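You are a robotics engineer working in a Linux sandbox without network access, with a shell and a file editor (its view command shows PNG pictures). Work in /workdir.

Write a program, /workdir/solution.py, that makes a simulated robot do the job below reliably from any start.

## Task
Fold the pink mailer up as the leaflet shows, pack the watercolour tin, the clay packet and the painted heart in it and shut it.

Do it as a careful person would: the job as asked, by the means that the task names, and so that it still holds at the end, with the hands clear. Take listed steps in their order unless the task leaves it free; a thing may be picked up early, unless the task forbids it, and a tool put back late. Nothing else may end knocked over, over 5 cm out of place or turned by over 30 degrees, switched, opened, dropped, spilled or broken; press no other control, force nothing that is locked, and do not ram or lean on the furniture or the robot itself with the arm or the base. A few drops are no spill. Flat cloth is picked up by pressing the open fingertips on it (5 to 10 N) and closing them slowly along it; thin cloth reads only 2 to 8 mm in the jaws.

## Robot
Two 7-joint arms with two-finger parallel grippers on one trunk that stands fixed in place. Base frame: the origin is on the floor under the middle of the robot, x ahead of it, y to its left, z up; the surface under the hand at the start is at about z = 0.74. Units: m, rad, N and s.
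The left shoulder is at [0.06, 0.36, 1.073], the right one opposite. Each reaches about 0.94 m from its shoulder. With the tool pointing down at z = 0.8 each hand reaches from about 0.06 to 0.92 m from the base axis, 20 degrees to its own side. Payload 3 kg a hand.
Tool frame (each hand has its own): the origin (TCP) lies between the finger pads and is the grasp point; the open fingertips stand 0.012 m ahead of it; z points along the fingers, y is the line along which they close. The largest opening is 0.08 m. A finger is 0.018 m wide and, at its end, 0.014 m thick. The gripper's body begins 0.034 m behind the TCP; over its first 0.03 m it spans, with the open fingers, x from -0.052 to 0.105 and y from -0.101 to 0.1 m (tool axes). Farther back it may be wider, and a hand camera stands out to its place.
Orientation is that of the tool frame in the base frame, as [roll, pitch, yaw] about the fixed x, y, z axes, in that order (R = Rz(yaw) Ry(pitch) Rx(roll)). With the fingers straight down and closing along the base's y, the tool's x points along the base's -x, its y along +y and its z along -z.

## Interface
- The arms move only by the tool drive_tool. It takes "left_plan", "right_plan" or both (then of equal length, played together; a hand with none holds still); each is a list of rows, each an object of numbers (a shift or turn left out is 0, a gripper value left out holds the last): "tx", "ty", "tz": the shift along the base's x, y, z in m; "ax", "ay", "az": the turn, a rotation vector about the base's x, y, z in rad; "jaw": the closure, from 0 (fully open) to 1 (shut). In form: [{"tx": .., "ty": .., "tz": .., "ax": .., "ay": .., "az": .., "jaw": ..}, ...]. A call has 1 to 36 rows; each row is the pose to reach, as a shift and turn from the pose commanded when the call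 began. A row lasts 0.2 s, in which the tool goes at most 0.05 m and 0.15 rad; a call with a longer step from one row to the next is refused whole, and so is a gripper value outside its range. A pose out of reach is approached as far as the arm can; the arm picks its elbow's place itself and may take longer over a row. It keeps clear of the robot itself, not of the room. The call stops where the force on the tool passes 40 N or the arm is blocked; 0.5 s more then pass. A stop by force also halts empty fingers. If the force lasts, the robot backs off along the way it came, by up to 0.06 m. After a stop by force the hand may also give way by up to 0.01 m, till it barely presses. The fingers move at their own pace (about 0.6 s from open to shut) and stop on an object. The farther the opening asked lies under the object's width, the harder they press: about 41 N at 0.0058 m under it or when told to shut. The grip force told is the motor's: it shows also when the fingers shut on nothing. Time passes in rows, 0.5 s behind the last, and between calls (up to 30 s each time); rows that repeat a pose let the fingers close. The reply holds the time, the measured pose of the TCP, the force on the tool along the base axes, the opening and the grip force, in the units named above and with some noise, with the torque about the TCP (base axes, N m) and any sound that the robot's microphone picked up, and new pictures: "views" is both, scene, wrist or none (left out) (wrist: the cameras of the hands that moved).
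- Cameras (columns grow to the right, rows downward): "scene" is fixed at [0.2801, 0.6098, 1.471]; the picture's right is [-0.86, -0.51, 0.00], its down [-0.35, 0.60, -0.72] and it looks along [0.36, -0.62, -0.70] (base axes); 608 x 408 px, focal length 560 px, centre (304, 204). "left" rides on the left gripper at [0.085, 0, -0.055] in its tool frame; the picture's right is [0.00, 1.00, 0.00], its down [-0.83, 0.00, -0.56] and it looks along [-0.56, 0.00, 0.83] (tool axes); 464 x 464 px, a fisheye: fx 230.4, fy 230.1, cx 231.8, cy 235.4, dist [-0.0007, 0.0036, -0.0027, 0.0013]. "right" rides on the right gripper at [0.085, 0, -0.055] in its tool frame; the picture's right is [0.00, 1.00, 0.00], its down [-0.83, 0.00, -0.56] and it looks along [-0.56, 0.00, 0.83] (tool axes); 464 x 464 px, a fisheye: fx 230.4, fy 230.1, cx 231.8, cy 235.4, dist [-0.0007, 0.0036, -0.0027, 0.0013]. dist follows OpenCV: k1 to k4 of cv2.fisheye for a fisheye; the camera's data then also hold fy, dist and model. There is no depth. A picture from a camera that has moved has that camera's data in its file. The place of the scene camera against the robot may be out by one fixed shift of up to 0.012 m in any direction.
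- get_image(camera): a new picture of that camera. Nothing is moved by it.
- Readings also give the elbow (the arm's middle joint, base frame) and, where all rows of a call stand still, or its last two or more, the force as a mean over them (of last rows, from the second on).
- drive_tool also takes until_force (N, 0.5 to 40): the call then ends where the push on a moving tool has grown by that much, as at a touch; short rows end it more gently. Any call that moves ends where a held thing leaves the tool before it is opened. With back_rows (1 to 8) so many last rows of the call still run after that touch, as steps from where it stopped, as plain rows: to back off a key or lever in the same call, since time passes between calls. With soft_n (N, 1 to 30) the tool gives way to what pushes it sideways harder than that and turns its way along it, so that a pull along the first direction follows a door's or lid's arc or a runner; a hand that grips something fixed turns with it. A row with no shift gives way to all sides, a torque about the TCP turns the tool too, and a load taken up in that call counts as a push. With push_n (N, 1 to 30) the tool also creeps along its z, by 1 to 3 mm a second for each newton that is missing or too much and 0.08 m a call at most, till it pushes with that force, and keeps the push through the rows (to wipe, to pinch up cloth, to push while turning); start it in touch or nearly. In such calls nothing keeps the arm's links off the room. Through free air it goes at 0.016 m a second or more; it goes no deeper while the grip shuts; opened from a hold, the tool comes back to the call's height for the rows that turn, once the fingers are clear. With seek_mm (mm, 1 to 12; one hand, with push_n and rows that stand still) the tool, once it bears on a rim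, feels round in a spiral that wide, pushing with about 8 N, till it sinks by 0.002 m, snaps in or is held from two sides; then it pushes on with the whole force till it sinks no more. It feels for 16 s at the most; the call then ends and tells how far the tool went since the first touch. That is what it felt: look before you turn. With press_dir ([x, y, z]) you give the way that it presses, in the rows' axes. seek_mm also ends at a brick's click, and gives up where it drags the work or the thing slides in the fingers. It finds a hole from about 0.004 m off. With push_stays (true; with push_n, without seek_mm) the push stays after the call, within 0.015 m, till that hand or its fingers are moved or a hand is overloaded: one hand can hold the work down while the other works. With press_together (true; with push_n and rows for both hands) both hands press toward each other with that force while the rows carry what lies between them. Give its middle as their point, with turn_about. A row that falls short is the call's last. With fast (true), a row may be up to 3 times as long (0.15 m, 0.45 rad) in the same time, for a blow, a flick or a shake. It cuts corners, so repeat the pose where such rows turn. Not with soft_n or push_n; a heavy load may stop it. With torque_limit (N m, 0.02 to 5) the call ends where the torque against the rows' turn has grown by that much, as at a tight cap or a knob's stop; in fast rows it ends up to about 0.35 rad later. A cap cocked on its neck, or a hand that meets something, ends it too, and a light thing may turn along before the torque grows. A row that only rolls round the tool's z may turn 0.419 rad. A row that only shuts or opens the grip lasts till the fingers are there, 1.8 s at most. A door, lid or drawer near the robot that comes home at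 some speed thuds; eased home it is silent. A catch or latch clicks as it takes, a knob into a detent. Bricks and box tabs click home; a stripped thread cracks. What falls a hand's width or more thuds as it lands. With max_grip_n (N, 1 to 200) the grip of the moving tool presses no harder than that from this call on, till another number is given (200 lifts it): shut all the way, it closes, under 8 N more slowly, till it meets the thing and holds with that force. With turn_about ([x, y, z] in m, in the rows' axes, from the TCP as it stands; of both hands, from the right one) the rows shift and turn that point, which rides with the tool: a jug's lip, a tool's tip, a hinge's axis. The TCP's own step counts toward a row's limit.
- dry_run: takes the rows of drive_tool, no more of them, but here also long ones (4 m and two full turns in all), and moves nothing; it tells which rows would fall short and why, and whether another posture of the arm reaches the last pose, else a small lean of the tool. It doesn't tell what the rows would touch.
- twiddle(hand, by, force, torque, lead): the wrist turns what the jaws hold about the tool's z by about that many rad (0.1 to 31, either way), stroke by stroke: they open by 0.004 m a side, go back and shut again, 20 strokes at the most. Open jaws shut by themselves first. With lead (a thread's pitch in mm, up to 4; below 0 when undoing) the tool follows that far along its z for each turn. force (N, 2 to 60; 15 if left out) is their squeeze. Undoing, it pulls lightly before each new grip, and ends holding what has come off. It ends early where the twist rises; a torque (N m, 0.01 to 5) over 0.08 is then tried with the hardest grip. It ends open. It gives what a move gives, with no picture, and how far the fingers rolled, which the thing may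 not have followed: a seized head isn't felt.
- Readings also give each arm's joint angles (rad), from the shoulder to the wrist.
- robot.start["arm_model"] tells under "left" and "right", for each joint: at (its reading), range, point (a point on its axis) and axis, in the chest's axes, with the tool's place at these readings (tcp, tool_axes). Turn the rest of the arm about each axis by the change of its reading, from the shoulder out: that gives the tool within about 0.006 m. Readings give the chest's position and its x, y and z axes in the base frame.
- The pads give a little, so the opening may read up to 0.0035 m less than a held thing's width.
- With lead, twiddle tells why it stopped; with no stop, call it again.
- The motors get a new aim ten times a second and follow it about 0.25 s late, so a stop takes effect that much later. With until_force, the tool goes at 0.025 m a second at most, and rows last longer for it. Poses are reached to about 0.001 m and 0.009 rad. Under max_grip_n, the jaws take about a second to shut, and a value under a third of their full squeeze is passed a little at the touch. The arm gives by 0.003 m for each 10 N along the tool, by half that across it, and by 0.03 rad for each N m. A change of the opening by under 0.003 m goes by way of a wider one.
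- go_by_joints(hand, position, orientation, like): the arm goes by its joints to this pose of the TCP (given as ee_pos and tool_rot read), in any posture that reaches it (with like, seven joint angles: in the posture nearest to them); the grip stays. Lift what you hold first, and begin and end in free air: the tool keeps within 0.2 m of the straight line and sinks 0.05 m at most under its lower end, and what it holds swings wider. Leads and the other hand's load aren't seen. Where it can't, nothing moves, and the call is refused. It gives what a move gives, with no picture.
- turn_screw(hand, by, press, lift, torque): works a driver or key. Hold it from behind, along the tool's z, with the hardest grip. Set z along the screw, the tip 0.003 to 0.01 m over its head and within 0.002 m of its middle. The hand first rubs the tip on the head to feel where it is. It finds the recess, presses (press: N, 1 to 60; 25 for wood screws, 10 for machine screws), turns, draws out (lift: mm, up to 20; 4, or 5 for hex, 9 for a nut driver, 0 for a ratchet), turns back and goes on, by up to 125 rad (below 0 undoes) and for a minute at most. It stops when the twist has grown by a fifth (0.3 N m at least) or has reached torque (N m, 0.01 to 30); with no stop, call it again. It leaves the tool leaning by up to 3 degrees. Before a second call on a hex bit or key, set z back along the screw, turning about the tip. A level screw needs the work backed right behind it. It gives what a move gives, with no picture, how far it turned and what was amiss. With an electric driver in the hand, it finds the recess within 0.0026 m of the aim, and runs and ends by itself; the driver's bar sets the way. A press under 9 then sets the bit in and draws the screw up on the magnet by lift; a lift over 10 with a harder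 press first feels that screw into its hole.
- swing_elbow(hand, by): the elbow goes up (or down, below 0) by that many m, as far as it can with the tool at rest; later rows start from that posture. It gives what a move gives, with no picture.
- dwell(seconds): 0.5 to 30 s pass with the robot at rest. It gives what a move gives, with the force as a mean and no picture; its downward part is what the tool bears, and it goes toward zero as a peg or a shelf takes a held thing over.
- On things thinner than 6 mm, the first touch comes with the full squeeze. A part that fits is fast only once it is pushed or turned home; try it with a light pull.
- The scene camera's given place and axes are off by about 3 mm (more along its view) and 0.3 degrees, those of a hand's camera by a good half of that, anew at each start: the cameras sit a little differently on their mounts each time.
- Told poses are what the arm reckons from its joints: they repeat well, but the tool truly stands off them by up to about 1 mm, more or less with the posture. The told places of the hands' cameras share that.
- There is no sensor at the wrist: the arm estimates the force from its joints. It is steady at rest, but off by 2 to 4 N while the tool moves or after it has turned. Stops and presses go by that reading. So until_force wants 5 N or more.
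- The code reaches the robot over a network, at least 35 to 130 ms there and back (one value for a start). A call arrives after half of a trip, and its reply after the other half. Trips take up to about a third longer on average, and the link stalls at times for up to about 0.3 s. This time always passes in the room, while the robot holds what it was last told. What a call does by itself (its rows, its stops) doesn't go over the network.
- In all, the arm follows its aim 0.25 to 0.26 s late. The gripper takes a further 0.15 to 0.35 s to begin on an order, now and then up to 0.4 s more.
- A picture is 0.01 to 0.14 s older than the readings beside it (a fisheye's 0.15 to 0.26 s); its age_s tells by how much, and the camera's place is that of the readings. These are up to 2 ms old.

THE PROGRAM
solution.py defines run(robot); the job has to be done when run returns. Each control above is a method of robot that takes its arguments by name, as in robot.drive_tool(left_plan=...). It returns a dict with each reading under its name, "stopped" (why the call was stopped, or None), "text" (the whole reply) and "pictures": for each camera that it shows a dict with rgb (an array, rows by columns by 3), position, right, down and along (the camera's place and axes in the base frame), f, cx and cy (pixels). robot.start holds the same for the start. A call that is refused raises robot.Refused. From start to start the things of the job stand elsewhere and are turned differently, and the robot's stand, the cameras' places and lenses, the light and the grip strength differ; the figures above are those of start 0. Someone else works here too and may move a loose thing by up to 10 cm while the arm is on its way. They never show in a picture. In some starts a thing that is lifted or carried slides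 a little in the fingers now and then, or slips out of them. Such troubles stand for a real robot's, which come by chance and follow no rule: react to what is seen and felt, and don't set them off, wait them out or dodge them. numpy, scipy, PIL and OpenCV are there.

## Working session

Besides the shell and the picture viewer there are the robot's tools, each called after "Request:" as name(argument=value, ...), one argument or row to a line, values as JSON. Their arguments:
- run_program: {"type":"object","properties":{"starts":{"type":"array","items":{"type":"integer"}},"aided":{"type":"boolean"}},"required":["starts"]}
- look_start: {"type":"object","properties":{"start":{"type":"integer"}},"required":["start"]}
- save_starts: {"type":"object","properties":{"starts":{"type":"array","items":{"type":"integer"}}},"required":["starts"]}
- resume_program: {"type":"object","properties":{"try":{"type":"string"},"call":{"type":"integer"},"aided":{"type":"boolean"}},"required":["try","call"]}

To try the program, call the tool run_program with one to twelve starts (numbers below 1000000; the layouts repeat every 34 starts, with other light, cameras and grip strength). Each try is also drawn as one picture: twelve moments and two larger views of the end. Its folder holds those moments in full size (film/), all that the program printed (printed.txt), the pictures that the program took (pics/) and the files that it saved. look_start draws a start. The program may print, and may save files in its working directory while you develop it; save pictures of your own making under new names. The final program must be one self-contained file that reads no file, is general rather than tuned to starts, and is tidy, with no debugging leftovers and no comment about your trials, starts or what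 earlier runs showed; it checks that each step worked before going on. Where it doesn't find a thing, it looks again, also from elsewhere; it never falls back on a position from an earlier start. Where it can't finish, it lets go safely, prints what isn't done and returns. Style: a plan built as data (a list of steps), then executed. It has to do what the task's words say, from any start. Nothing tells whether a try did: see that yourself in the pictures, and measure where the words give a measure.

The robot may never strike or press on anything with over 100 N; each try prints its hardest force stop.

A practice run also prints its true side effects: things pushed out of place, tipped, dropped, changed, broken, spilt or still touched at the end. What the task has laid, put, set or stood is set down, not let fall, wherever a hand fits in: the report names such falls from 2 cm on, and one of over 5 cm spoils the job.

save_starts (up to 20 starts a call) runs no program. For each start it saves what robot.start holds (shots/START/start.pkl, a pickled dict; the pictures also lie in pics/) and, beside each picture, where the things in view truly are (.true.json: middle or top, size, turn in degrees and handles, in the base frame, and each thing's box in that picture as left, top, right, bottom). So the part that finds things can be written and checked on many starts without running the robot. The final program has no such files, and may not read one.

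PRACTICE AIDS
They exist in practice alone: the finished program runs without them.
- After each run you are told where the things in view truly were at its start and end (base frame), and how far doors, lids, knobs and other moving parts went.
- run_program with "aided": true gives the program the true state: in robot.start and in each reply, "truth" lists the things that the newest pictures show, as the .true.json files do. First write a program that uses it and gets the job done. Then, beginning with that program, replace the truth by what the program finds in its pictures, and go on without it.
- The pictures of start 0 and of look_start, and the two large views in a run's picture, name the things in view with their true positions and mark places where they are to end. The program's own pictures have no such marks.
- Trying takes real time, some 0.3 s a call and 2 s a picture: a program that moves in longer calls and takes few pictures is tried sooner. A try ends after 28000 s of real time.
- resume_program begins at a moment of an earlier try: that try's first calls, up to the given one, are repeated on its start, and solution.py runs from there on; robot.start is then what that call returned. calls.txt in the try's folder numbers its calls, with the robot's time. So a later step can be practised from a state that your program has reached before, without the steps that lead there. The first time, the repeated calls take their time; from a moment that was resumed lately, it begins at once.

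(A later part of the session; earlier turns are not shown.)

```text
truly, at the start (base frame, m): pink mailer middle [0.524, 0.156, 0.741], turned -83.0 degrees; watercolour tin middle [0.63, -0.203, 0.754], turned -81.0 degrees; pink mailer inside top [0.528, 0.157, 0.743], turned -83.0 degrees; clay packet middle [0.546, -0.211, 0.754], turned -90.0 degrees; painted heart middle [0.46, -0.219, 0.754], turned -75.0 degrees; gift board middle [0.546, -0.211, 0.743], turned -85.0 degrees; pink mailer left back ear middle [0.594, 0.275, 0.741], turned to 0.0 degrees (shut 90.0, open 0.0); pink mailer left outer wall middle [0.509, 0.275, 0.741], turned to -0.0 degrees (shut 90.0, open 0.0); pink mailer left wall top middle [0.504, 0.31, 0.741], turned to 0.0 degrees (shut 90.0, open 0.0); pink mailer left lid wing middle [0.68, 0.277, 0.741], turned to 0.0 degrees (shut 90.0, open 0.0); pink mailer left inner wall middle [0.5, 0.344, 0.741], turned to 0.0 degrees (shut 90.0, open 0.0); pink mailer back wall middle [0.609, 0.167, 0.741], turned to -0.0 degrees (shut 90.0, open 0.0); pink mailer right inner wall middle [0.549, -0.031, 0.741], turned to 0.0 degrees (shut 90.0, open 0.0); pink mailer lid middle [0.692, 0.178, 0.741], turned to -0.0 degrees (shut 90.0, open 0.0); pink mailer left front ear middle [0.427, 0.253, 0.741], turned to -0.0 degrees (shut 90.0, open 0.0); pink mailer right wall top middle [0.545, 0.003, 0.741], turned to 0.0 degrees (shut 90.0, open 0.0)
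truly, at the end (base frame, m): pink mailer right wall top middle [0.485, 0.086, 0.805], turned to 88.9 degrees (shut 90.0, open 0.0); pink mailer left wall top middle [0.484, 0.256, 0.805], turned to 89.2 degrees (shut 90.0, open 0.0); pink mailer right outer wall middle [0.485, 0.083, 0.773], turned to 89.6 degrees (shut 90.0, open 0.0); pink mailer left outer wall middle [0.484, 0.26, 0.773], turned to 89.6 degrees (shut 90.0, open 0.0); pink mailer right inner wall middle [0.485, 0.09, 0.774], turned to 90.4 degrees (shut 90.0, open 0.0); pink mailer left inner wall middle [0.484, 0.253, 0.774], turned to 90.2 degrees (shut 90.0, open 0.0); gift board middle [0.546, -0.211, 0.743], turned -85.0 degrees; pink mailer lid middle [0.485, 0.171, 0.802], turned to 91.3 degrees (shut 90.0, open 0.0); pink mailer front wall middle [0.429, 0.171, 0.773], turned to 86.9 degrees (shut 90.0, open 0.0); yellow napkin middle [0.808, 0.531, 0.764], its own corners [[0.841, 0.517, 0.744], [0.88, 0.454, 0.751], [0.726, 0.581, 0.741], [0.82, 0.596, 0.74]], 21% lying open
truly, parts that move: pink mailer left back ear turns from 90 (shut) to 0 (open) degrees: 0 at the start, -1.1 to 125.4 on the way, 89.5 at the end; pink mailer left outer wall turns from 90 (shut) to 0 (open) degrees: -0 at the start, -0.1 to 90 on the way, 89.6 at the end; pink mailer left wall top turns from 90 (shut) to 0 (open) degrees: 0 at the start, -0.6 to 92 on the way, 89.2 at the end; pink mailer left lid wing turns from 90 (shut) to 0 (open) degrees: 0 at the start, -0.2 to 129.4 on the way, 89 at the end; pink mailer left inner wall turns from 90 (shut) to 0 (open) degrees: 0 at the start, 0 to 108 on the way, 90.2 at the end; pink mailer back wall turns from 90 (shut) to 0 (open) degrees: -0 at the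 start, -0 to 91.3 on the way, 91.2 at the end; pink mailer right inner wall turns from 90 (shut) to 0 (open) degrees: 0 at the start, 0 to 110.6 on the way, 90.4 at the end; pink mailer lid turns from 90 (shut) to 0 (open) degrees: -0 at the start, -3.1 to 91.3 on the way, 91.3 at the end
The mailer is folded, packed and shut.

start 151: the program ran to its end; ended at 642 s after 323 calls; force stops 0; side effects: none; picture: runs/061_start151/film.png
truly, at the start (base frame, m): pink mailer middle [0.51, 0.267, 0.741], turned -79.0 degrees; watercolour tin middle [0.629, -0.132, 0.754], turned -88.0 degrees; pink mailer inside top [0.514, 0.268, 0.743], turned -79.0 degrees; clay packet middle [0.544, -0.129, 0.754], turned -97.0 degrees; painted heart middle [0.459, -0.126, 0.754], turned -82.0 degrees; pink mailer left back ear middle [0.572, 0.39, 0.741], turned to 0.0 degrees (shut 90.0, open 0.0); pink mailer left outer wall middle [0.487, 0.385, 0.741], turned to -0.0 degrees (shut 90.0, open 0.0); pink mailer back wall middle [0.594, 0.283, 0.741], turned to -0.0 degrees (shut 90.0, open 0.0); pink mailer left wall top middle [0.481, 0.419, 0.741], turned to 0.0 degrees (shut 90.0, open 0.0); pink mailer left inner wall middle [0.474, 0.452, 0.741], turned to 0.0 degrees (shut 90.0, open 0.0); pink mailer left lid wing middle [0.657, 0.397, 0.741], turned to 0.0 degrees (shut 90.0, open 0.0); pink mailer left front ear middle [0.407, 0.357, 0.741], turned to -0.0 degrees (shut 90.0, open 0.0); pink mailer lid middle [0.676, 0.299, 0.741], turned to -0.0 degrees (shut 90.0, open 0.0); pink mailer front wall middle [0.426, 0.251, 0.741], turned to 0.0 degrees (shut 90.0, open 0.0); gift board middle [0.544, -0.129, 0.743], turned -92.0 degrees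; pink mailer right back ear middle [0.613, 0.176, 0.741], turned to 0.0 degrees (shut 90.0, open 0.0)
truly, at the end (base frame, m): pink mailer right wall top middle [0.476, 0.108, 0.805], turned to 89.1 degrees (shut 90.0, open 0.0); pink mailer left wall top middle [0.466, 0.279, 0.805], turned to 88.8 degrees (shut 90.0, open 0.0); pink mailer right outer wall middle [0.477, 0.105, 0.773], turned to 89.6 degrees (shut 90.0, open 0.0); pink mailer left outer wall middle [0.466, 0.282, 0.773], turned to 89.6 degrees (shut 90.0, open 0.0); pink mailer right inner wall middle [0.476, 0.112, 0.774], turned to 90.2 degrees (shut 90.0, open 0.0); pink mailer left inner wall middle [0.466, 0.275, 0.774], turned to 90.5 degrees (shut 90.0, open 0.0); gift board middle [0.544, -0.129, 0.743], turned -92.0 degrees; pink mailer lid middle [0.472, 0.193, 0.802], turned to 91.3 degrees (shut 90.0, open 0.0); pink mailer tuck flap middle [0.42, 0.19, 0.772], turned to 88.2 degrees (shut 90.0, open 0.0); pink mailer front wall middle [0.415, 0.19, 0.773], turned to 86.3 degrees (shut 90.0, open 0.0)
truly, parts that move: pink mailer left back ear turns from 90 (shut) to 0 (open) degrees: 0 at the start, -1.4 to 124 on the way, 89.5 at the end; pink mailer left outer wall turns from 90 (shut) to 0 (open) degrees: -0 at the start, -0 to 90.4 on the way, 89.6 at the end; pink mailer back wall turns from 90 (shut) to 0 (open) degrees: -0 at the start, -0 to 91.2 on the way, 91.2 at the end; pink mailer left wall top turns from 90 (shut) to 0 (open) degrees: 0 at the start, -0.5 to 92.2 on the way, 88.8 at the end; pink mailer left inner wall turns from 90 (shut) to 0 (open) degrees: 0 at the start, 0 to 105.6 on the way, 90.5 at the end; pink mailer left lid wing turns from 90 (shut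) to 0 (open) degrees: 0 at the start, -0.3 to 131.1 on the way, 89 at the end; pink mailer left front ear turns from 90 (shut) to 0 (open) degrees: -0 at the start, -7.8 to 130 on the way, 89.4 at the end; pink mailer lid turns from 90 (shut) to 0 (open) degrees: -0 at the start, -3.9 to 91.3 on the way, 91.3 at the end
The mailer is folded, packed and shut.

start 152: the program ran to its end; ended at 733 s after 381 calls; force stops 0; side effects: none; picture: runs/061_start152/film.png
truly, at the start (base frame, m): pink mailer middle [0.563, 0.225, 0.741], turned -90.0 degrees; watercolour tin middle [0.64, -0.101, 0.754], turned -85.0 degrees; pink mailer inside top [0.567, 0.225, 0.743], turned -90.0 degrees; clay packet middle [0.555, -0.103, 0.754], turned -94.0 degrees; painted heart middle [0.469, -0.104, 0.754], turned -79.0 degrees; gift board middle [0.555, -0.103, 0.743], turned -89.0 degrees; pink mailer right inner wall middle [0.563, 0.036, 0.741], turned to 0.0 degrees (shut 90.0, open 0.0); pink mailer right wall top middle [0.563, 0.07, 0.741], turned to 0.0 degrees (shut 90.0, open 0.0); pink mailer front wall middle [0.478, 0.225, 0.741], turned to 0.0 degrees (shut 90.0, open 0.0); pink mailer left front ear middle [0.479, 0.334, 0.741], turned to -0.0 degrees (shut 90.0, open 0.0); pink mailer right outer wall middle [0.563, 0.105, 0.741], turned to -0.0 degrees (shut 90.0, open 0.0); pink mailer left outer wall middle [0.563, 0.345, 0.741], turned to -0.0 degrees (shut 90.0, open 0.0); pink mailer right front ear middle [0.479, 0.116, 0.741], turned to -0.0 degrees (shut 90.0, open 0.0); pink mailer left wall top middle [0.563, 0.38, 0.741], turned to 0.0 degrees (shut 90.0, open 0.0); pink mailer back wall middle [0.649, 0.225,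 0.741], turned to -0.0 degrees (shut 90.0, open 0.0); flower centre middle [0.497, -0.435, 0.747], turned 0.0 degrees
truly, at the end (base frame, m): pink mailer right wall top middle [0.501, 0.109, 0.805], turned to 82.7 degrees (shut 90.0, open 0.0); pink mailer left wall top middle [0.49, 0.279, 0.805], turned to 89.5 degrees (shut 90.0, open 0.0); gift board middle [0.555, -0.103, 0.743], turned -89.0 degrees; pink mailer right outer wall middle [0.501, 0.105, 0.773], turned to 89.6 degrees (shut 90.0, open 0.0); pink mailer left outer wall middle [0.49, 0.282, 0.773], turned to 89.6 degrees (shut 90.0, open 0.0); pink mailer left lid wing middle [0.492, 0.271, 0.779], turned to 89.0 degrees (shut 90.0, open 0.0); pink mailer right inner wall middle [0.501, 0.113, 0.774], turned to 96.6 degrees (shut 90.0, open 0.0); pink mailer left inner wall middle [0.491, 0.275, 0.774], turned to 89.8 degrees (shut 90.0, open 0.0); pink mailer lid middle [0.496, 0.194, 0.802], turned to 91.3 degrees (shut 90.0, open 0.0); pink mailer tuck flap middle [0.444, 0.19, 0.772], turned to 88.2 degrees (shut 90.0, open 0.0); pink mailer front wall middle [0.44, 0.19, 0.773], turned to 86.7 degrees (shut 90.0, open 0.0); yellow napkin middle [0.808, 0.631, 0.764], its own corners [[0.841, 0.617, 0.744], [0.88, 0.554, 0.751], [0.726, 0.681, 0.741], [0.82, 0.696, 0.74]], 21% lying open; flower centre middle [0.443, -0.435, 0.747], turned 0.0 degrees
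truly, parts that move: pink mailer right inner wall turns from 90 (shut) to 0 (open) degrees: 0 at the start, 0 to 133.3 on the way, 96.6 at the end; pink mailer right wall top turns from 90 (shut) to 0 (open) degrees: 0 at the start, -0.6 to 83.7 on the way, 82.7 at the end; pink mailer front wall turns from 90 (shut) to 0 (open) degrees: 0 at the start, 0 to 140.4 on the way, 86.7 at the end; pink mailer left front ear turns from 90 (shut) to 0 (open) degrees: -0 at the start, -8.1 to 126.4 on the way, 89.4 at the end; pink mailer right outer wall turns from 90 (shut) to 0 (open) degrees: -0 at the start, -0.1 to 90.5 on the way, 89.6 at the end; pink mailer left outer wall turns from 90 (shut) to 0 (open) degrees: -0 at the start, -0 to 90.4 on the way, 89.6 at the end; pink mailer right front ear turns from 90 (shut) to 0 (open) degrees: -0 at the start, -8.1 to 129.8 on the way, 89.5 at the end; pink mailer left wall top turns from 90 (shut) to 0 (open) degrees: 0 at the start, -0.6 to 95 on the way, 89.5 at the end
Trouble while trying to pack the watercolour tin: stopped in row 9 (right hand): the held thing left the tool; the commanded pose is now the measured one
The mailer is folded, packed and shut.

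start 153: the program ran to its end; ended at 629 s after 316 calls; force stops 0; side effects: none; picture: runs/061_start153/film.png
truly, at the start (base frame, m): pink mailer middle [0.555, 0.164, 0.741], turned -79.0 degrees; watercolour tin middle [0.707, -0.192, 0.754], turned -85.0 degrees; pink mailer inside top [0.559, 0.165, 0.743], turned -79.0 degrees; clay packet middle [0.622, -0.193, 0.754], turned -94.0 degrees; painted heart middle [0.537, -0.195, 0.754], turned -79.0 degrees; gift board middle [0.622, -0.193, 0.743], turned -89.0 degrees; pink mailer left front ear middle [0.451, 0.255, 0.741], turned to -0.0 degrees (shut 90.0, open 0.0); pink mailer front wall middle [0.471, 0.148, 0.741], turned to 0.0 degrees (shut 90.0, open 0.0); pink mailer left outer wall middle [0.531, 0.282, 0.741], turned to -0.0 degrees (shut 90.0, open 0.0); pink mailer left wall top middle [0.524, 0.316, 0.741], turned to 0.0 degrees (shut 90.0, open 0.0); pink mailer left inner wall middle [0.518, 0.35, 0.741], turned to 0.0 degrees (shut 90.0, open 0.0); pink mailer left back ear middle [0.616, 0.288, 0.741], turned to 0.0 degrees (shut 90.0, open 0.0); pink mailer back wall middle [0.639, 0.181, 0.741], turned to -0.0 degrees (shut 90.0, open 0.0); pink mailer right inner wall middle [0.592, -0.021, 0.741], turned to 0.0 degrees (shut 90.0, open 0.0); pink mailer right front ear middle [0.493, 0.041, 0.741], turned to -0.0 degrees (shut 90.0, open 0.0); pink mailer right outer wall middle [0.578, 0.047, 0.741], turned to -0.0 degrees (shut 90.0, open 0.0)
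truly, at the end (base frame, m): pink mailer right wall top middle [0.504, 0.098, 0.805], turned to 89.3 degrees (shut 90.0, open 0.0); pink mailer left wall top middle [0.505, 0.268, 0.805], turned to 89.0 degrees (shut 90.0, open 0.0); pink mailer right outer wall middle [0.504, 0.094, 0.773], turned to 89.6 degrees (shut 90.0, open 0.0); pink mailer left outer wall middle [0.505, 0.271, 0.773], turned to 89.6 degrees (shut 90.0, open 0.0); pink mailer right inner wall middle [0.504, 0.101, 0.774], turned to 90.1 degrees (shut 90.0, open 0.0); pink mailer left inner wall middle [0.505, 0.264, 0.774], turned to 90.4 degrees (shut 90.0, open 0.0); pink mailer lid middle [0.505, 0.183, 0.802], turned to 91.3 degrees (shut 90.0, open 0.0); gift board middle [0.622, -0.193, 0.743], turned -89.0 degrees; pink mailer front wall middle [0.449, 0.183, 0.773], turned to 86.7 degrees (shut 90.0, open 0.0); yellow napkin middle [0.858, 0.531, 0.764], its own corners [[0.891, 0.517, 0.744], [0.93, 0.454, 0.751], [0.776, 0.581, 0.741], [0.87, 0.596, 0.74]], 21% lying open
truly, parts that move: pink mailer left front ear turns from 90 (shut) to 0 (open) degrees: -0 at the start, -8.5 to 127.3 on the way, 89.4 at the end; pink mailer front wall turns from 90 (shut) to 0 (open) degrees: 0 at the start, 0 to 140.6 on the way, 86.7 at the end; pink mailer left outer wall turns from 90 (shut) to 0 (open) degrees: -0 at the start, -0.2 to 90.4 on the way, 89.6 at the end; pink mailer left wall top turns from 90 (shut) to 0 (open) degrees: 0 at the start, -0.6 to 97.7 on the way, 89 at the end; pink mailer left inner wall turns from 90 (shut) to 0 (open) degrees: 0 at the start, 0 to 107.9 on the way, 90.4 at the end; pink mailer left back ear turns from 90 (shut) to 0 (open) degrees: 0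 at the start, -1.3 to 128.4 on the way, 89.5 at the end; pink mailer back wall turns from 90 (shut) to 0 (open) degrees: -0 at the start, -0 to 91.2 on the way, 91.2 at the end; pink mailer right inner wall turns from 90 (shut) to 0 (open) degrees: 0 at the start, 0 to 109.4 on the way, 90.1 at the end
The mailer is folded, packed and shut.

start 154: the program ran to its end; ended at 677 s after 334 calls; force stops 0; side effects: none; picture: runs/061_start154/film.png
truly, at the start (base frame, m): pink mailer middle [0.513, 0.275, 0.741], turned -90.0 degrees; watercolour tin middle [0.584, -0.086, 0.754], turned -82.0 degrees; pink mailer inside top [0.517, 0.275, 0.743], turned -90.0 degrees; clay packet middle [0.5, -0.091, 0.754], turned -91.0 degrees; painted heart middle [0.414, -0.097, 0.754], turned -76.0 degrees; gift board middle [0.5, -0.091, 0.743], turned -86.0 degrees; pink mailer back wall middle [0.599, 0.275, 0.741], turned to -0.0 degrees (shut 90.0, open 0.0); pink mailer left back ear middle [0.597, 0.384, 0.741], turned to 0.0 degrees (shut 90.0, open 0.0); pink mailer lid middle [0.682, 0.275, 0.741], turned to -0.0 degrees (shut 90.0, open 0.0); pink mailer left lid wing middle [0.683, 0.375, 0.741], turned to 0.0 degrees (shut 90.0, open 0.0); pink mailer left outer wall middle [0.513, 0.395, 0.741], turned to -0.0 degrees (shut 90.0, open 0.0); pink mailer left wall top middle [0.513, 0.43, 0.741], turned to 0.0 degrees (shut 90.0, open 0.0); pink mailer right back ear middle [0.597, 0.166, 0.741], turned to 0.0 degrees (shut 90.0, open 0.0); pink mailer left inner wall middle [0.513, 0.464, 0.741], turned to 0.0 degrees (shut 90.0, open 0.0); pink mailer right lid wing middle [0.683, 0.175, 0.741], turned to 0.0 degrees (shut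 90.0, open 0.0); pink mailer tuck flap middle [0.763, 0.275, 0.741], turned to -0.0 degrees (shut 90.0, open 0.0)
truly, at the end (base frame, m): pink mailer right wall top middle [0.434, 0.108, 0.805], turned to 88.0 degrees (shut 90.0, open 0.0); pink mailer left wall top middle [0.434, 0.278, 0.805], turned to 89.2 degrees (shut 90.0, open 0.0); gift board middle [0.5, -0.091, 0.743], turned -86.0 degrees; pink mailer right outer wall middle [0.434, 0.105, 0.773], turned to 89.6 degrees (shut 90.0, open 0.0); pink mailer left outer wall middle [0.434, 0.282, 0.773], turned to 89.6 degrees (shut 90.0, open 0.0); pink mailer right inner wall middle [0.434, 0.112, 0.774], turned to 91.4 degrees (shut 90.0, open 0.0); pink mailer left inner wall middle [0.434, 0.275, 0.774], turned to 90.1 degrees (shut 90.0, open 0.0); pink mailer lid middle [0.434, 0.193, 0.802], turned to 91.3 degrees (shut 90.0, open 0.0); pink mailer tuck flap middle [0.382, 0.193, 0.772], turned to 88.2 degrees (shut 90.0, open 0.0); pink mailer front wall middle [0.378, 0.193, 0.773], turned to 86.7 degrees (shut 90.0, open 0.0); flower centre middle [0.393, -0.385, 0.747], turned 0.0 degrees; flower centre middle [0.447, -0.385, 0.747], turned 0.0 degrees; flower centre middle [0.501, -0.385, 0.747], turned 0.0 degrees; flower centre middle [0.555, -0.385, 0.747], turned 0.0 degrees; short stem middle [0.397, -0.458, 0.807], turned -90.0 degrees; tallest stem middle [0.505, -0.458, 0.827], turned -90.0 degrees
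truly, parts that move: pink mailer back wall turns from 90 (shut) to 0 (open) degrees: -0 at the start, -0 to 91.3 on the way, 91.2 at the end; pink mailer left back ear turns from 90 (shut) to 0 (open) degrees: 0 at the start, -1.4 to 127.6 on the way, 89.5 at the end; pink mailer lid turns from 90 (shut) to 0 (open) degrees: -0 at the start, -3.3 to 91.3 on the way, 91.3 at the end; pink mailer left lid wing turns from 90 (shut) to 0 (open) degrees: 0 at the start, -0.1 to 133.4 on the way, 89 at the end; pink mailer left outer wall turns from 90 (shut) to 0 (open) degrees: -0 at the start, -0.1 to 90.4 on the way, 89.6 at the end; pink mailer left wall top turns from 90 (shut) to 0 (open) degrees: 0 at the start, -0.7 to 94.5 on the way, 89.2 at the end; pink mailer right back ear turns from 90 (shut) to 0 (open) degrees: 0 at the start, -1.5 to 122.4 on the way, 89.5 at the end; pink mailer left inner wall turns from 90 (shut) to 0 (open) degrees: 0 at the start, 0 to 109.1 on the way, 90.1 at the end
The mailer is folded, packed and shut.

start 155: the program ran to its end; ended at 664 s after 329 calls; force stops 0; side effects: none; picture: runs/061_start155/film.png
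truly, at the start (base frame, m): pink mailer middle [0.639, 0.205, 0.741], turned -91.0 degrees; watercolour tin middle [0.743, -0.189, 0.754], turned -85.0 degrees; pink mailer inside top [0.643, 0.205, 0.743], turned -91.0 degrees; clay packet middle [0.658, -0.19, 0.754], turned -94.0 degrees; painted heart middle [0.572, -0.192, 0.754], turned -79.0 degrees; pink mailer left outer wall middle [0.642, 0.325, 0.741], turned to -0.0 degrees (shut 90.0, open 0.0); pink mailer back wall middle [0.725, 0.203, 0.741], turned to -0.0 degrees (shut 90.0, open 0.0); pink mailer left back ear middle [0.726, 0.312, 0.741], turned to 0.0 degrees (shut 90.0, open 0.0); pink mailer front wall middle [0.554, 0.208, 0.741], turned to 0.0 degrees (shut 90.0, open 0.0); pink mailer left wall top middle [0.643, 0.36, 0.741], turned to 0.0 degrees (shut 90.0, open 0.0); pink mailer left front ear middle [0.558, 0.316, 0.741], turned to -0.0 degrees (shut 90.0, open 0.0); pink mailer left inner wall middle [0.644, 0.395, 0.741], turned to 0.0 degrees (shut 90.0, open 0.0); pink mailer right outer wall middle [0.636, 0.086, 0.741], turned to -0.0 degrees (shut 90.0, open 0.0); pink mailer left lid wing middle [0.811, 0.301, 0.741], turned to 0.0 degrees (shut 90.0, open 0.0); pink mailer lid middle [0.808, 0.201, 0.741], turned to -0.0 degrees (shut 90.0, open 0.0); pink mailer right back ear middle [0.72, 0.095, 0.741], turned to 0.0 degrees (shut 90.0, open 0.0)
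truly, at the end (base frame, m): pink mailer middle [0.544, 0.14, 0.741], turned -94.0 degrees; pink mailer left wall top middle [0.549, 0.225, 0.805], turned to 89.5 degrees (shut 90.0, open 0.0); pink mailer right wall top middle [0.538, 0.055, 0.805], turned to 78.9 degrees (shut 90.0, open 0.0); pink mailer left outer wall middle [0.55, 0.228, 0.773], turned to 89.6 degrees (shut 90.0, open 0.0); pink mailer right outer wall middle [0.538, 0.051, 0.773], turned to 89.7 degrees (shut 90.0, open 0.0); pink mailer left inner wall middle [0.549, 0.221, 0.774], turned to 89.9 degrees (shut 90.0, open 0.0); pink mailer right inner wall middle [0.538, 0.058, 0.775], turned to 100.3 degrees (shut 90.0, open 0.0); gift board middle [0.658, -0.19, 0.743], turned -89.0 degrees; pink mailer lid middle [0.544, 0.14, 0.802], turned to 91.2 degrees (shut 90.0, open 0.0); pink mailer tuck flap middle [0.492, 0.143, 0.772], turned to 88.3 degrees (shut 90.0, open 0.0); pink mailer front wall middle [0.488, 0.143, 0.773], turned to 87.0 degrees (shut 90.0, open 0.0); flower centre middle [0.543, -0.485, 0.747], turned 0.0 degrees
truly, parts that move: pink mailer left outer wall turns from 90 (shut) to 0 (open) degrees: -0 at the start, -0.1 to 90.4 on the way, 89.6 at the end; pink mailer back wall turns from 90 (shut) to 0 (open) degrees: -0 at the start, -0 to 91.3 on the way, 91.2 at the end; pink mailer left back ear turns from 90 (shut) to 0 (open) degrees: 0 at the start, -1.3 to 127.2 on the way, 89.5 at the end; pink mailer front wall turns from 90 (shut) to 0 (open) degrees: 0 at the start, 0 to 139.6 on the way, 87 at the end; pink mailer left wall top turns from 90 (shut) to 0 (open) degrees: 0 at the start, -0.5 to 96.8 on the way, 89.5 at the end; pink mailer left front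 ear turns from 90 (shut) to 0 (open) degrees: -0 at the start, -6.7 to 128.1 on the way, 89.4 at the end; pink mailer left inner wall turns from 90 (shut) to 0 (open) degrees: 0 at the start, 0 to 103.3 on the way, 89.9 at the end; pink mailer right outer wall turns from 90 (shut) to 0 (open) degrees: -0 at the start, -0.2 to 90.5 on the way, 89.7 at the end
The mailer is folded, packed and shut.

start 156: the program ran to its end; ended at 651 s after 328 calls; force stops 0; side effects: none; picture: runs/061_start156/film.png
truly, at the start (base frame, m): pink mailer middle [0.613, 0.275, 0.741], turned -90.0 degrees; watercolour tin middle [0.685, -0.123, 0.754], turned -93.0 degrees; pink mailer inside top [0.617, 0.275, 0.743], turned -90.0 degrees; clay packet middle [0.601, -0.113, 0.754], turned -102.0 degrees; painted heart middle [0.516, -0.102, 0.754], turned -87.0 degrees; pink mailer left front ear middle [0.529, 0.384, 0.741], turned to -0.0 degrees (shut 90.0, open 0.0); pink mailer left outer wall middle [0.613, 0.395, 0.741], turned to -0.0 degrees (shut 90.0, open 0.0); pink mailer left wall top middle [0.613, 0.43, 0.741], turned to 0.0 degrees (shut 90.0, open 0.0); gift board middle [0.601, -0.113, 0.743], turned -97.0 degrees; pink mailer front wall middle [0.528, 0.275, 0.741], turned to 0.0 degrees (shut 90.0, open 0.0); pink mailer left inner wall middle [0.613, 0.464, 0.741], turned to 0.0 degrees (shut 90.0, open 0.0); pink mailer left back ear middle [0.697, 0.384, 0.741], turned to 0.0 degrees (shut 90.0, open 0.0); pink mailer back wall middle [0.699, 0.275, 0.741], turned to -0.0 degrees (shut 90.0, open 0.0); tallest stem middle [0.605, -0.458, 0.827], turned -90.0 degrees; flower centre middle [0.547, -0.385, 0.747], turned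 0.0 degrees; flower centre middle [0.493, -0.385, 0.747], turned 0.0 degrees
truly, at the end (base frame, m): pink mailer right wall top middle [0.516, 0.096, 0.805], turned to 89.2 degrees (shut 90.0, open 0.0); pink mailer left wall top middle [0.509, 0.267, 0.805], turned to 89.3 degrees (shut 90.0, open 0.0); pink mailer right outer wall middle [0.516, 0.093, 0.773], turned to 89.6 degrees (shut 90.0, open 0.0); pink mailer left outer wall middle [0.508, 0.27, 0.773], turned to 89.6 degrees (shut 90.0, open 0.0); pink mailer right inner wall middle [0.516, 0.1, 0.774], turned to 90.1 degrees (shut 90.0, open 0.0); gift board middle [0.601, -0.113, 0.743], turned -97.0 degrees; pink mailer lid middle [0.513, 0.182, 0.802], turned to 91.3 degrees (shut 90.0, open 0.0); pink mailer front wall middle [0.457, 0.179, 0.773], turned to 86.6 degrees (shut 90.0, open 0.0); short stem middle [0.497, -0.458, 0.807], turned -90.0 degrees; tallest stem middle [0.605, -0.458, 0.827], turned -90.0 degrees; shortest stem middle [0.551, -0.458, 0.797], turned -90.0 degrees
truly, parts that move: pink mailer left front ear turns from 90 (shut) to 0 (open) degrees: -0 at the start, -9.1 to 128.6 on the way, 89.4 at the end; pink mailer left outer wall turns from 90 (shut) to 0 (open) degrees: -0 at the start, -0 to 90.4 on the way, 89.6 at the end; pink mailer left wall top turns from 90 (shut) to 0 (open) degrees: 0 at the start, -0.6 to 92.3 on the way, 89.3 at the end; pink mailer front wall turns from 90 (shut) to 0 (open) degrees: 0 at the start, 0 to 140.9 on the way, 86.6 at the end; pink mailer left inner wall turns from 90 (shut) to 0 (open) degrees: 0 at the start, 0 to 104.3 on the way, 90 at the end; pink mailer left back ear turns from 90 (shut) to 0 (open) degrees: 0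 at the start, -1.4 to 125.3 on the way, 89.5 at the end; pink mailer back wall turns from 90 (shut) to 0 (open) degrees: -0 at the start, -0 to 91.2 on the way, 91.2 at the end; pink mailer right inner wall turns from 90 (shut) to 0 (open) degrees: 0 at the start, 0 to 109.9 on the way, 90.1 at the end
The mailer is folded, packed and shut.

start 157: the program ran to its end; ended at 666 s after 328 calls; force stops 0; side effects: none; picture: runs/061_start157/film.png
truly, at the start (base frame, m): pink mailer middle [0.59, 0.201, 0.741], turned -88.0 degrees; watercolour tin middle [0.678, -0.159, 0.754], turned -90.0 degrees; pink mailer inside top [0.594, 0.201, 0.743], turned -88.0 degrees; clay packet middle [0.594, -0.153, 0.754], turned -99.0 degrees; painted heart middle [0.508, -0.147, 0.754], turned -84.0 degrees; gift board middle [0.594, -0.153, 0.743], turned -94.0 degrees; pink mailer right inner wall middle [0.596, 0.012, 0.741], turned to 0.0 degrees (shut 90.0, open 0.0); pink mailer left front ear middle [0.503, 0.307, 0.741], turned to -0.0 degrees (shut 90.0, open 0.0); pink mailer front wall middle [0.505, 0.198, 0.741], turned to 0.0 degrees (shut 90.0, open 0.0); pink mailer right wall top middle [0.595, 0.046, 0.741], turned to 0.0 degrees (shut 90.0, open 0.0); pink mailer left outer wall middle [0.586, 0.321, 0.741], turned to -0.0 degrees (shut 90.0, open 0.0); pink mailer left wall top middle [0.585, 0.356, 0.741], turned to 0.0 degrees (shut 90.0, open 0.0); pink mailer left inner wall middle [0.584, 0.39, 0.741], turned to 0.0 degrees (shut 90.0, open 0.0); pink mailer right outer wall middle [0.594, 0.081, 0.741], turned to -0.0 degrees (shut 90.0, open 0.0); pink mailer right front ear middle [0.509, 0.09, 0.741], turned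 to -0.0 degrees (shut 90.0, open 0.0); pink mailer left back ear middle [0.671, 0.312, 0.741], turned to 0.0 degrees (shut 90.0, open 0.0)
truly, at the end (base frame, m): pink mailer left wall top middle [0.502, 0.271, 0.805], turned to 88.8 degrees (shut 90.0, open 0.0); pink mailer right wall top middle [0.494, 0.1, 0.805], turned to 88.4 degrees (shut 90.0, open 0.0); pink mailer left outer wall middle [0.502, 0.274, 0.773], turned to 89.6 degrees (shut 90.0, open 0.0); pink mailer right outer wall middle [0.493, 0.097, 0.773], turned to 89.6 degrees (shut 90.0, open 0.0); pink mailer right lid wing middle [0.495, 0.108, 0.779], turned to 89.0 degrees (shut 90.0, open 0.0); pink mailer left inner wall middle [0.501, 0.267, 0.774], turned to 90.5 degrees (shut 90.0, open 0.0); pink mailer right inner wall middle [0.494, 0.104, 0.774], turned to 90.9 degrees (shut 90.0, open 0.0); gift board middle [0.594, -0.153, 0.743], turned -94.0 degrees; pink mailer lid middle [0.498, 0.185, 0.802], turned to 91.3 degrees (shut 90.0, open 0.0); pink mailer front wall middle [0.442, 0.188, 0.773], turned to 86.7 degrees (shut 90.0, open 0.0); yellow napkin middle [0.858, 0.581, 0.764], its own corners [[0.891, 0.567, 0.744], [0.93, 0.504, 0.751], [0.776, 0.631, 0.741], [0.87, 0.646, 0.74]], 21% lying open
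truly, parts that move: pink mailer right inner wall turns from 90 (shut) to 0 (open) degrees: 0 at the start, 0 to 110.5 on the way, 90.9 at the end; pink mailer left front ear turns from 90 (shut) to 0 (open) degrees: -0 at the start, -7 to 129.9 on the way, 89.4 at the end; pink mailer front wall turns from 90 (shut) to 0 (open) degrees: 0 at the start, 0 to 139.9 on the way, 86.7 at the end; pink mailer right wall top turns from 90 (shut) to 0 (open) degrees: 0 at the start, -0.5 to 97.5 on the way, 88.4 at the end; pink mailer left outer wall turns from 90 (shut) to 0 (open) degrees: -0 at the start, -0 to 90.4 on the way, 89.6 at the end; pink mailer left wall top turns from 90 (shut) to 0 (open) degrees: 0 at the start, -0.5 to 93.5 on the way, 88.8 at the end; pink mailer left inner wall turns from 90 (shut) to 0 (open) degrees: 0 at the start, 0 to 108.3 on the way, 90.5 at the end; pink mailer right outer wall turns from 90 (shut) to 0 (open) degrees: -0 at the start, -0 to 90.4 on the way, 89.6 at the end
The mailer is folded, packed and shut.

start 158: the program ran to its end; ended at 668 s after 324 calls; force stops 0; side effects: none; picture: runs/061_start158/film.png
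truly, at the start (base frame, m): pink mailer middle [0.523, 0.32, 0.741], turned -81.0 degrees; watercolour tin middle [0.64, -0.05, 0.754], turned -80.0 degrees; pink mailer inside top [0.527, 0.321, 0.743], turned -81.0 degrees; clay packet middle [0.556, -0.059, 0.754], turned -89.0 degrees; painted heart middle [0.471, -0.068, 0.754], turned -74.0 degrees; pink mailer front wall middle [0.439, 0.306, 0.741], turned to 0.0 degrees (shut 90.0, open 0.0); pink mailer left front ear middle [0.423, 0.414, 0.741], turned to -0.0 degrees (shut 90.0, open 0.0); pink mailer right front ear middle [0.458, 0.199, 0.741], turned to -0.0 degrees (shut 90.0, open 0.0); pink mailer left outer wall middle [0.504, 0.438, 0.741], turned to -0.0 degrees (shut 90.0, open 0.0); pink mailer right outer wall middle [0.543, 0.202, 0.741], turned to -0.0 degrees (shut 90.0, open 0.0); pink mailer back wall middle [0.608, 0.334, 0.741], turned to -0.0 degrees (shut 90.0, open 0.0); pink mailer left wall top middle [0.498, 0.473, 0.741], turned to 0.0 degrees (shut 90.0, open 0.0); pink mailer right wall top middle [0.548, 0.167, 0.741], turned to 0.0 degrees (shut 90.0, open 0.0); pink mailer left back ear middle [0.589, 0.441, 0.741], turned to 0.0 degrees (shut 90.0, open 0.0); pink mailer right back ear middle [0.624, 0.226, 0.741], turned to 0.0 degrees (shut 90.0, open 0.0); pink mailer left inner wall middle [0.493, 0.507, 0.741], turned to 0.0 degrees (shut 90.0, open 0.0)
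truly, at the end (base frame, m): pink mailer right wall top middle [0.479, 0.109, 0.805], turned to 89.1 degrees (shut 90.0, open 0.0); pink mailer left wall top middle [0.473, 0.279, 0.805], turned to 89.5 degrees (shut 90.0, open 0.0); gift board middle [0.556, -0.059, 0.743], turned -84.0 degrees; pink mailer right outer wall middle [0.479, 0.106, 0.773], turned to 89.6 degrees (shut 90.0, open 0.0); pink mailer left outer wall middle [0.472, 0.282, 0.773], turned to 89.6 degrees (shut 90.0, open 0.0); pink mailer right inner wall middle [0.479, 0.113, 0.774], turned to 90.3 degrees (shut 90.0, open 0.0); pink mailer left inner wall middle [0.473, 0.275, 0.774], turned to 89.8 degrees (shut 90.0, open 0.0); pink mailer lid middle [0.476, 0.194, 0.802], turned to 91.3 degrees (shut 90.0, open 0.0); pink mailer tuck flap middle [0.424, 0.192, 0.772], turned to 88.2 degrees (shut 90.0, open 0.0); pink mailer front wall middle [0.42, 0.192, 0.773], turned to 85.9 degrees (shut 90.0, open 0.0); short stem middle [0.447, -0.458, 0.807], turned -90.0 degrees; tallest stem middle [0.555, -0.458, 0.827], turned -90.0 degrees; shortest stem middle [0.501, -0.458, 0.797], turned -90.0 degrees
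truly, parts that move: pink mailer front wall turns from 90 (shut) to 0 (open) degrees: 0 at the start, 0 to 139.6 on the way, 85.9 at the end; pink mailer left front ear turns from 90 (shut) to 0 (open) degrees: -0 at the start, -6.7 to 127.8 on the way, 89.4 at the end; pink mailer right front ear turns from 90 (shut) to 0 (open) degrees: -0 at the start, -6.7 to 129.1 on the way, 89.4 at the end; pink mailer left outer wall turns from 90 (shut) to 0 (open) degrees: -0 at the start, -0.1 to 90.4 on the way, 89.6 at the end; pink mailer right outer wall turns from 90 (shut) to 0 (open) degrees: -0 at the start, -0.1 to 90.4 on the way, 89.6 at the end; pink mailer back wall turns from 90 (shut) to 0 (open) degrees: -0 at the start, -0 to 91.2 on the way, 91.2 at the end; pink mailer left wall top turns from 90 (shut) to 0 (open) degrees: 0 at the start, -0.5 to 96.4 on the way, 89.5 at the end; pink mailer right wall top turns from 90 (shut) to 0 (open) degrees: 0 at the start, -0.5 to 97.3 on the way, 89.1 at the end
The mailer is folded, packed and shut.
```

```bash
cd /workdir; for d in runs/061_*; do echo "$d: $(cat $d/printed.txt | cut -c1-150 | tr '\n' '|')"; done
```

```text
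runs/061_start147: The mailer is folded, packed and shut.|
runs/061_start148: The mailer is folded, packed and shut.|
runs/061_start149: The mailer is folded, packed and shut.|
runs/061_start150: The mailer is folded, packed and shut.|
runs/061_start151: The mailer is folded, packed and shut.|
runs/061_start152: Trouble while trying to pack the watercolour tin: stopped in row 9 (right hand): the held thing left the tool; the commanded pose is now the measured |The mailer is folded, packed and shut.|
runs/061_start153: The mailer is folded, packed and shut.|
runs/061_start154: The mailer is folded, packed and shut.|
runs/061_start155: The mailer is folded, packed and shut.|
runs/061_start156: The mailer is folded, packed and shut.|
runs/061_start157: The mailer is folded, packed and shut.|
runs/061_start158: The mailer is folded, packed and shut.|
```

```bash
cd /workdir && cmp solution.py dev/final_v1.py && echo same && ls runs | tail -14 && ls runs/061_start152 && cat runs/061_start152/printed.txt | tail -40
```

```text
same
059_start143
060_start139
061_start147
061_start148
061_start149
061_start150
061_start151
061_start152
061_start153
061_start154
061_start155
061_start156
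061_start157
061_start158
calls.txt
film
film.png
pics
printed.txt
solution.py
Trouble while trying to pack the watercolour tin: stopped in row 9 (right hand): the held thing left the tool; the commanded pose is now the measured one
The mailer is folded, packed and shut.
```

View /workdir/runs/061_start152/film.png

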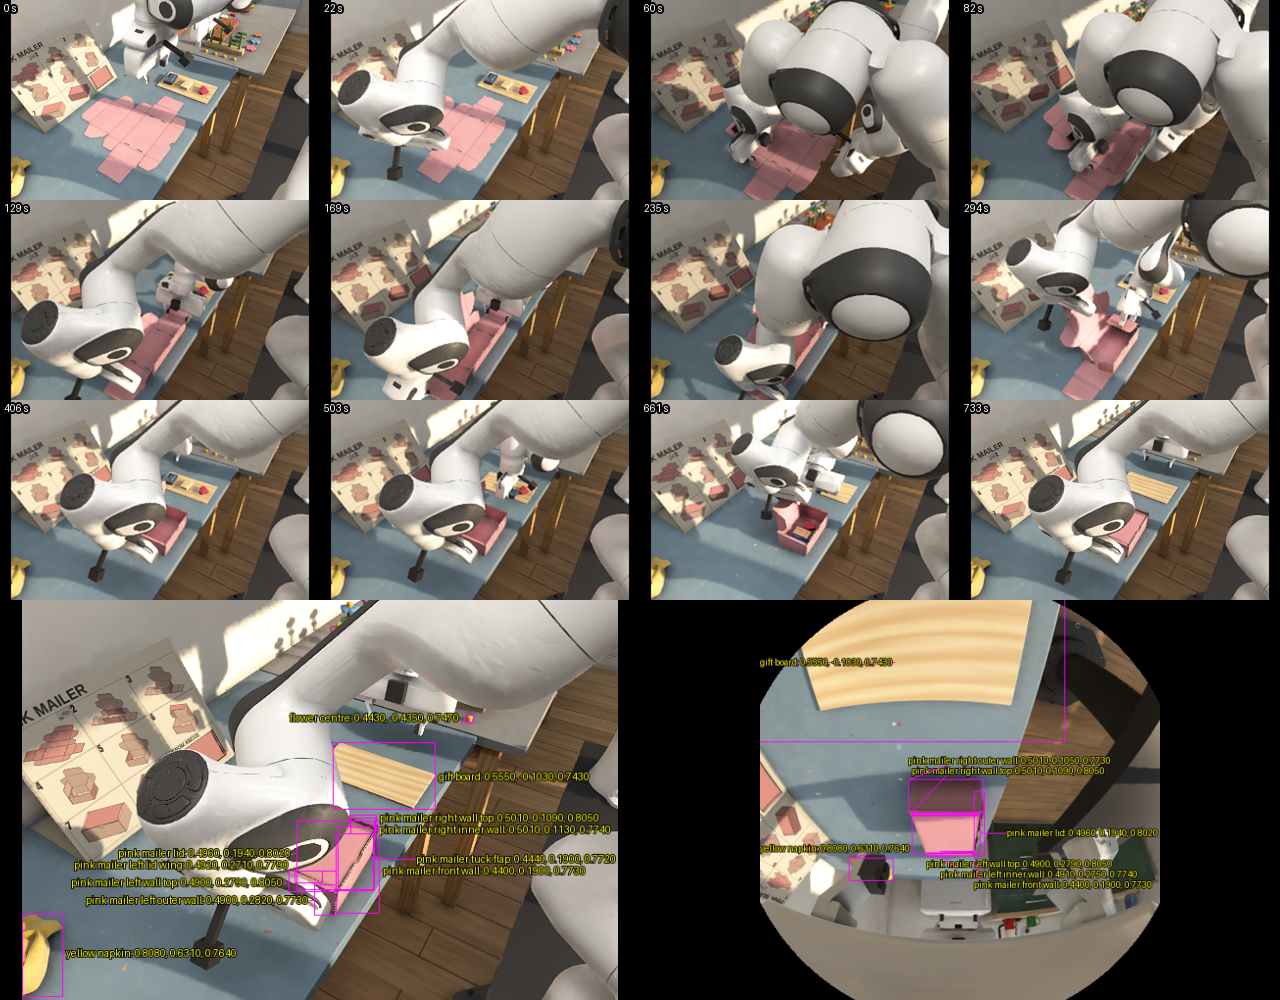

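```bash
cd /workdir && ls runs/061_start152/film runs/061_start152/pics | tr '\n' ' '; echo; grep -n "left the tool" runs/061_start152/calls.txt | cut -c1-600; head -3 runs/061_start152/calls.txt | cut -c1-400
```

```text
runs/061_start152/film: 00_0s.png 01_22s.png 02_60s.png 03_82s.png 04_129s.png 05_169s.png 06_235s.png 07_294s.png 08_406s.png 09_503s.png 10_661s.png 11_733s.png  runs/061_start152/pics: 000_left.json 000_left.png 000_right.json 000_right.png 000_scene.json 000_scene.png 004_left.json 004_left.png 005_right.json 005_right.png 012_left.json 012_left.png 013_right.json 013_right.png 018_left.json 018_left.png 019_right.json 019_right.png 022_left.json 022_left.png 023_right.json 023_right.png 028_left.json 028_left.png 029_right.json 029_right.png 039_left.json 039_left.png 040_right.json 040_right.png 068_left.json 068_left.png 069_right.json 069_right.png 087_left.json 087_left.png 088_right.json 088_right.png 105_left.json 105_left.png 106_right.json 106_right.png 128_left.json 128_left.png 135_left.json 135_left.png 136_right.json 136_right.png 157_right.json 157_right.png 163_left.json 163_left.png 164_right.json 164_right.png 199_left.json 199_left.png 200_right.json 200_right.png 229_left.json 229_left.png 230_right.json 230_right.png 236_left.json 236_left.png 237_right.json 237_right.png 241_right.json 241_right.png 244_right.json 244_right.png 251_right.json 251_right.png 260_left.json 260_left.png 261_right.json 261_right.png 264_right.json 264_right.png 268_right.json 268_right.png 272_right.json 272_right.png 275_right.json 275_right.png 278_right.json 278_right.png 281_right.json 281_right.png 284_right.json 284_right.png 287_right.json 287_right.png 290_right.json 290_right.png 300_right.json 300_right.png 303_right.json 303_right.png 311_right.json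 311_right.png 318_right.json 318_right.png 322_left.json 322_left.png 323_right.json 323_right.png 326_right.json 326_right.png 329_right.json 329_right.png 337_right.json 337_right.png 345_right.json 345_right.png 350_left.json 350_left.png 351_right.json 351_right.png 354_right.json 354_right.png 358_right.json 358_right.png 365_right.json 365_right.png 372_right.json 372_right.png 376_left.json 376_left.png 377_right.json 377_right.png 387_left.json 387_left.png 388_right.json 388_right.png 398_left.json 398_left.png 399_right.json 399_right.png 409_left.json 409_left.png 410_right.json 410_right.png 418_left.json 418_left.png 419_right.json 419_right.png 430_left.json 430_left.png 431_right.json 431_right.png 
1 1.1 s dwell
2 2.0 s drive_tool
3 3.1 s dwell
```

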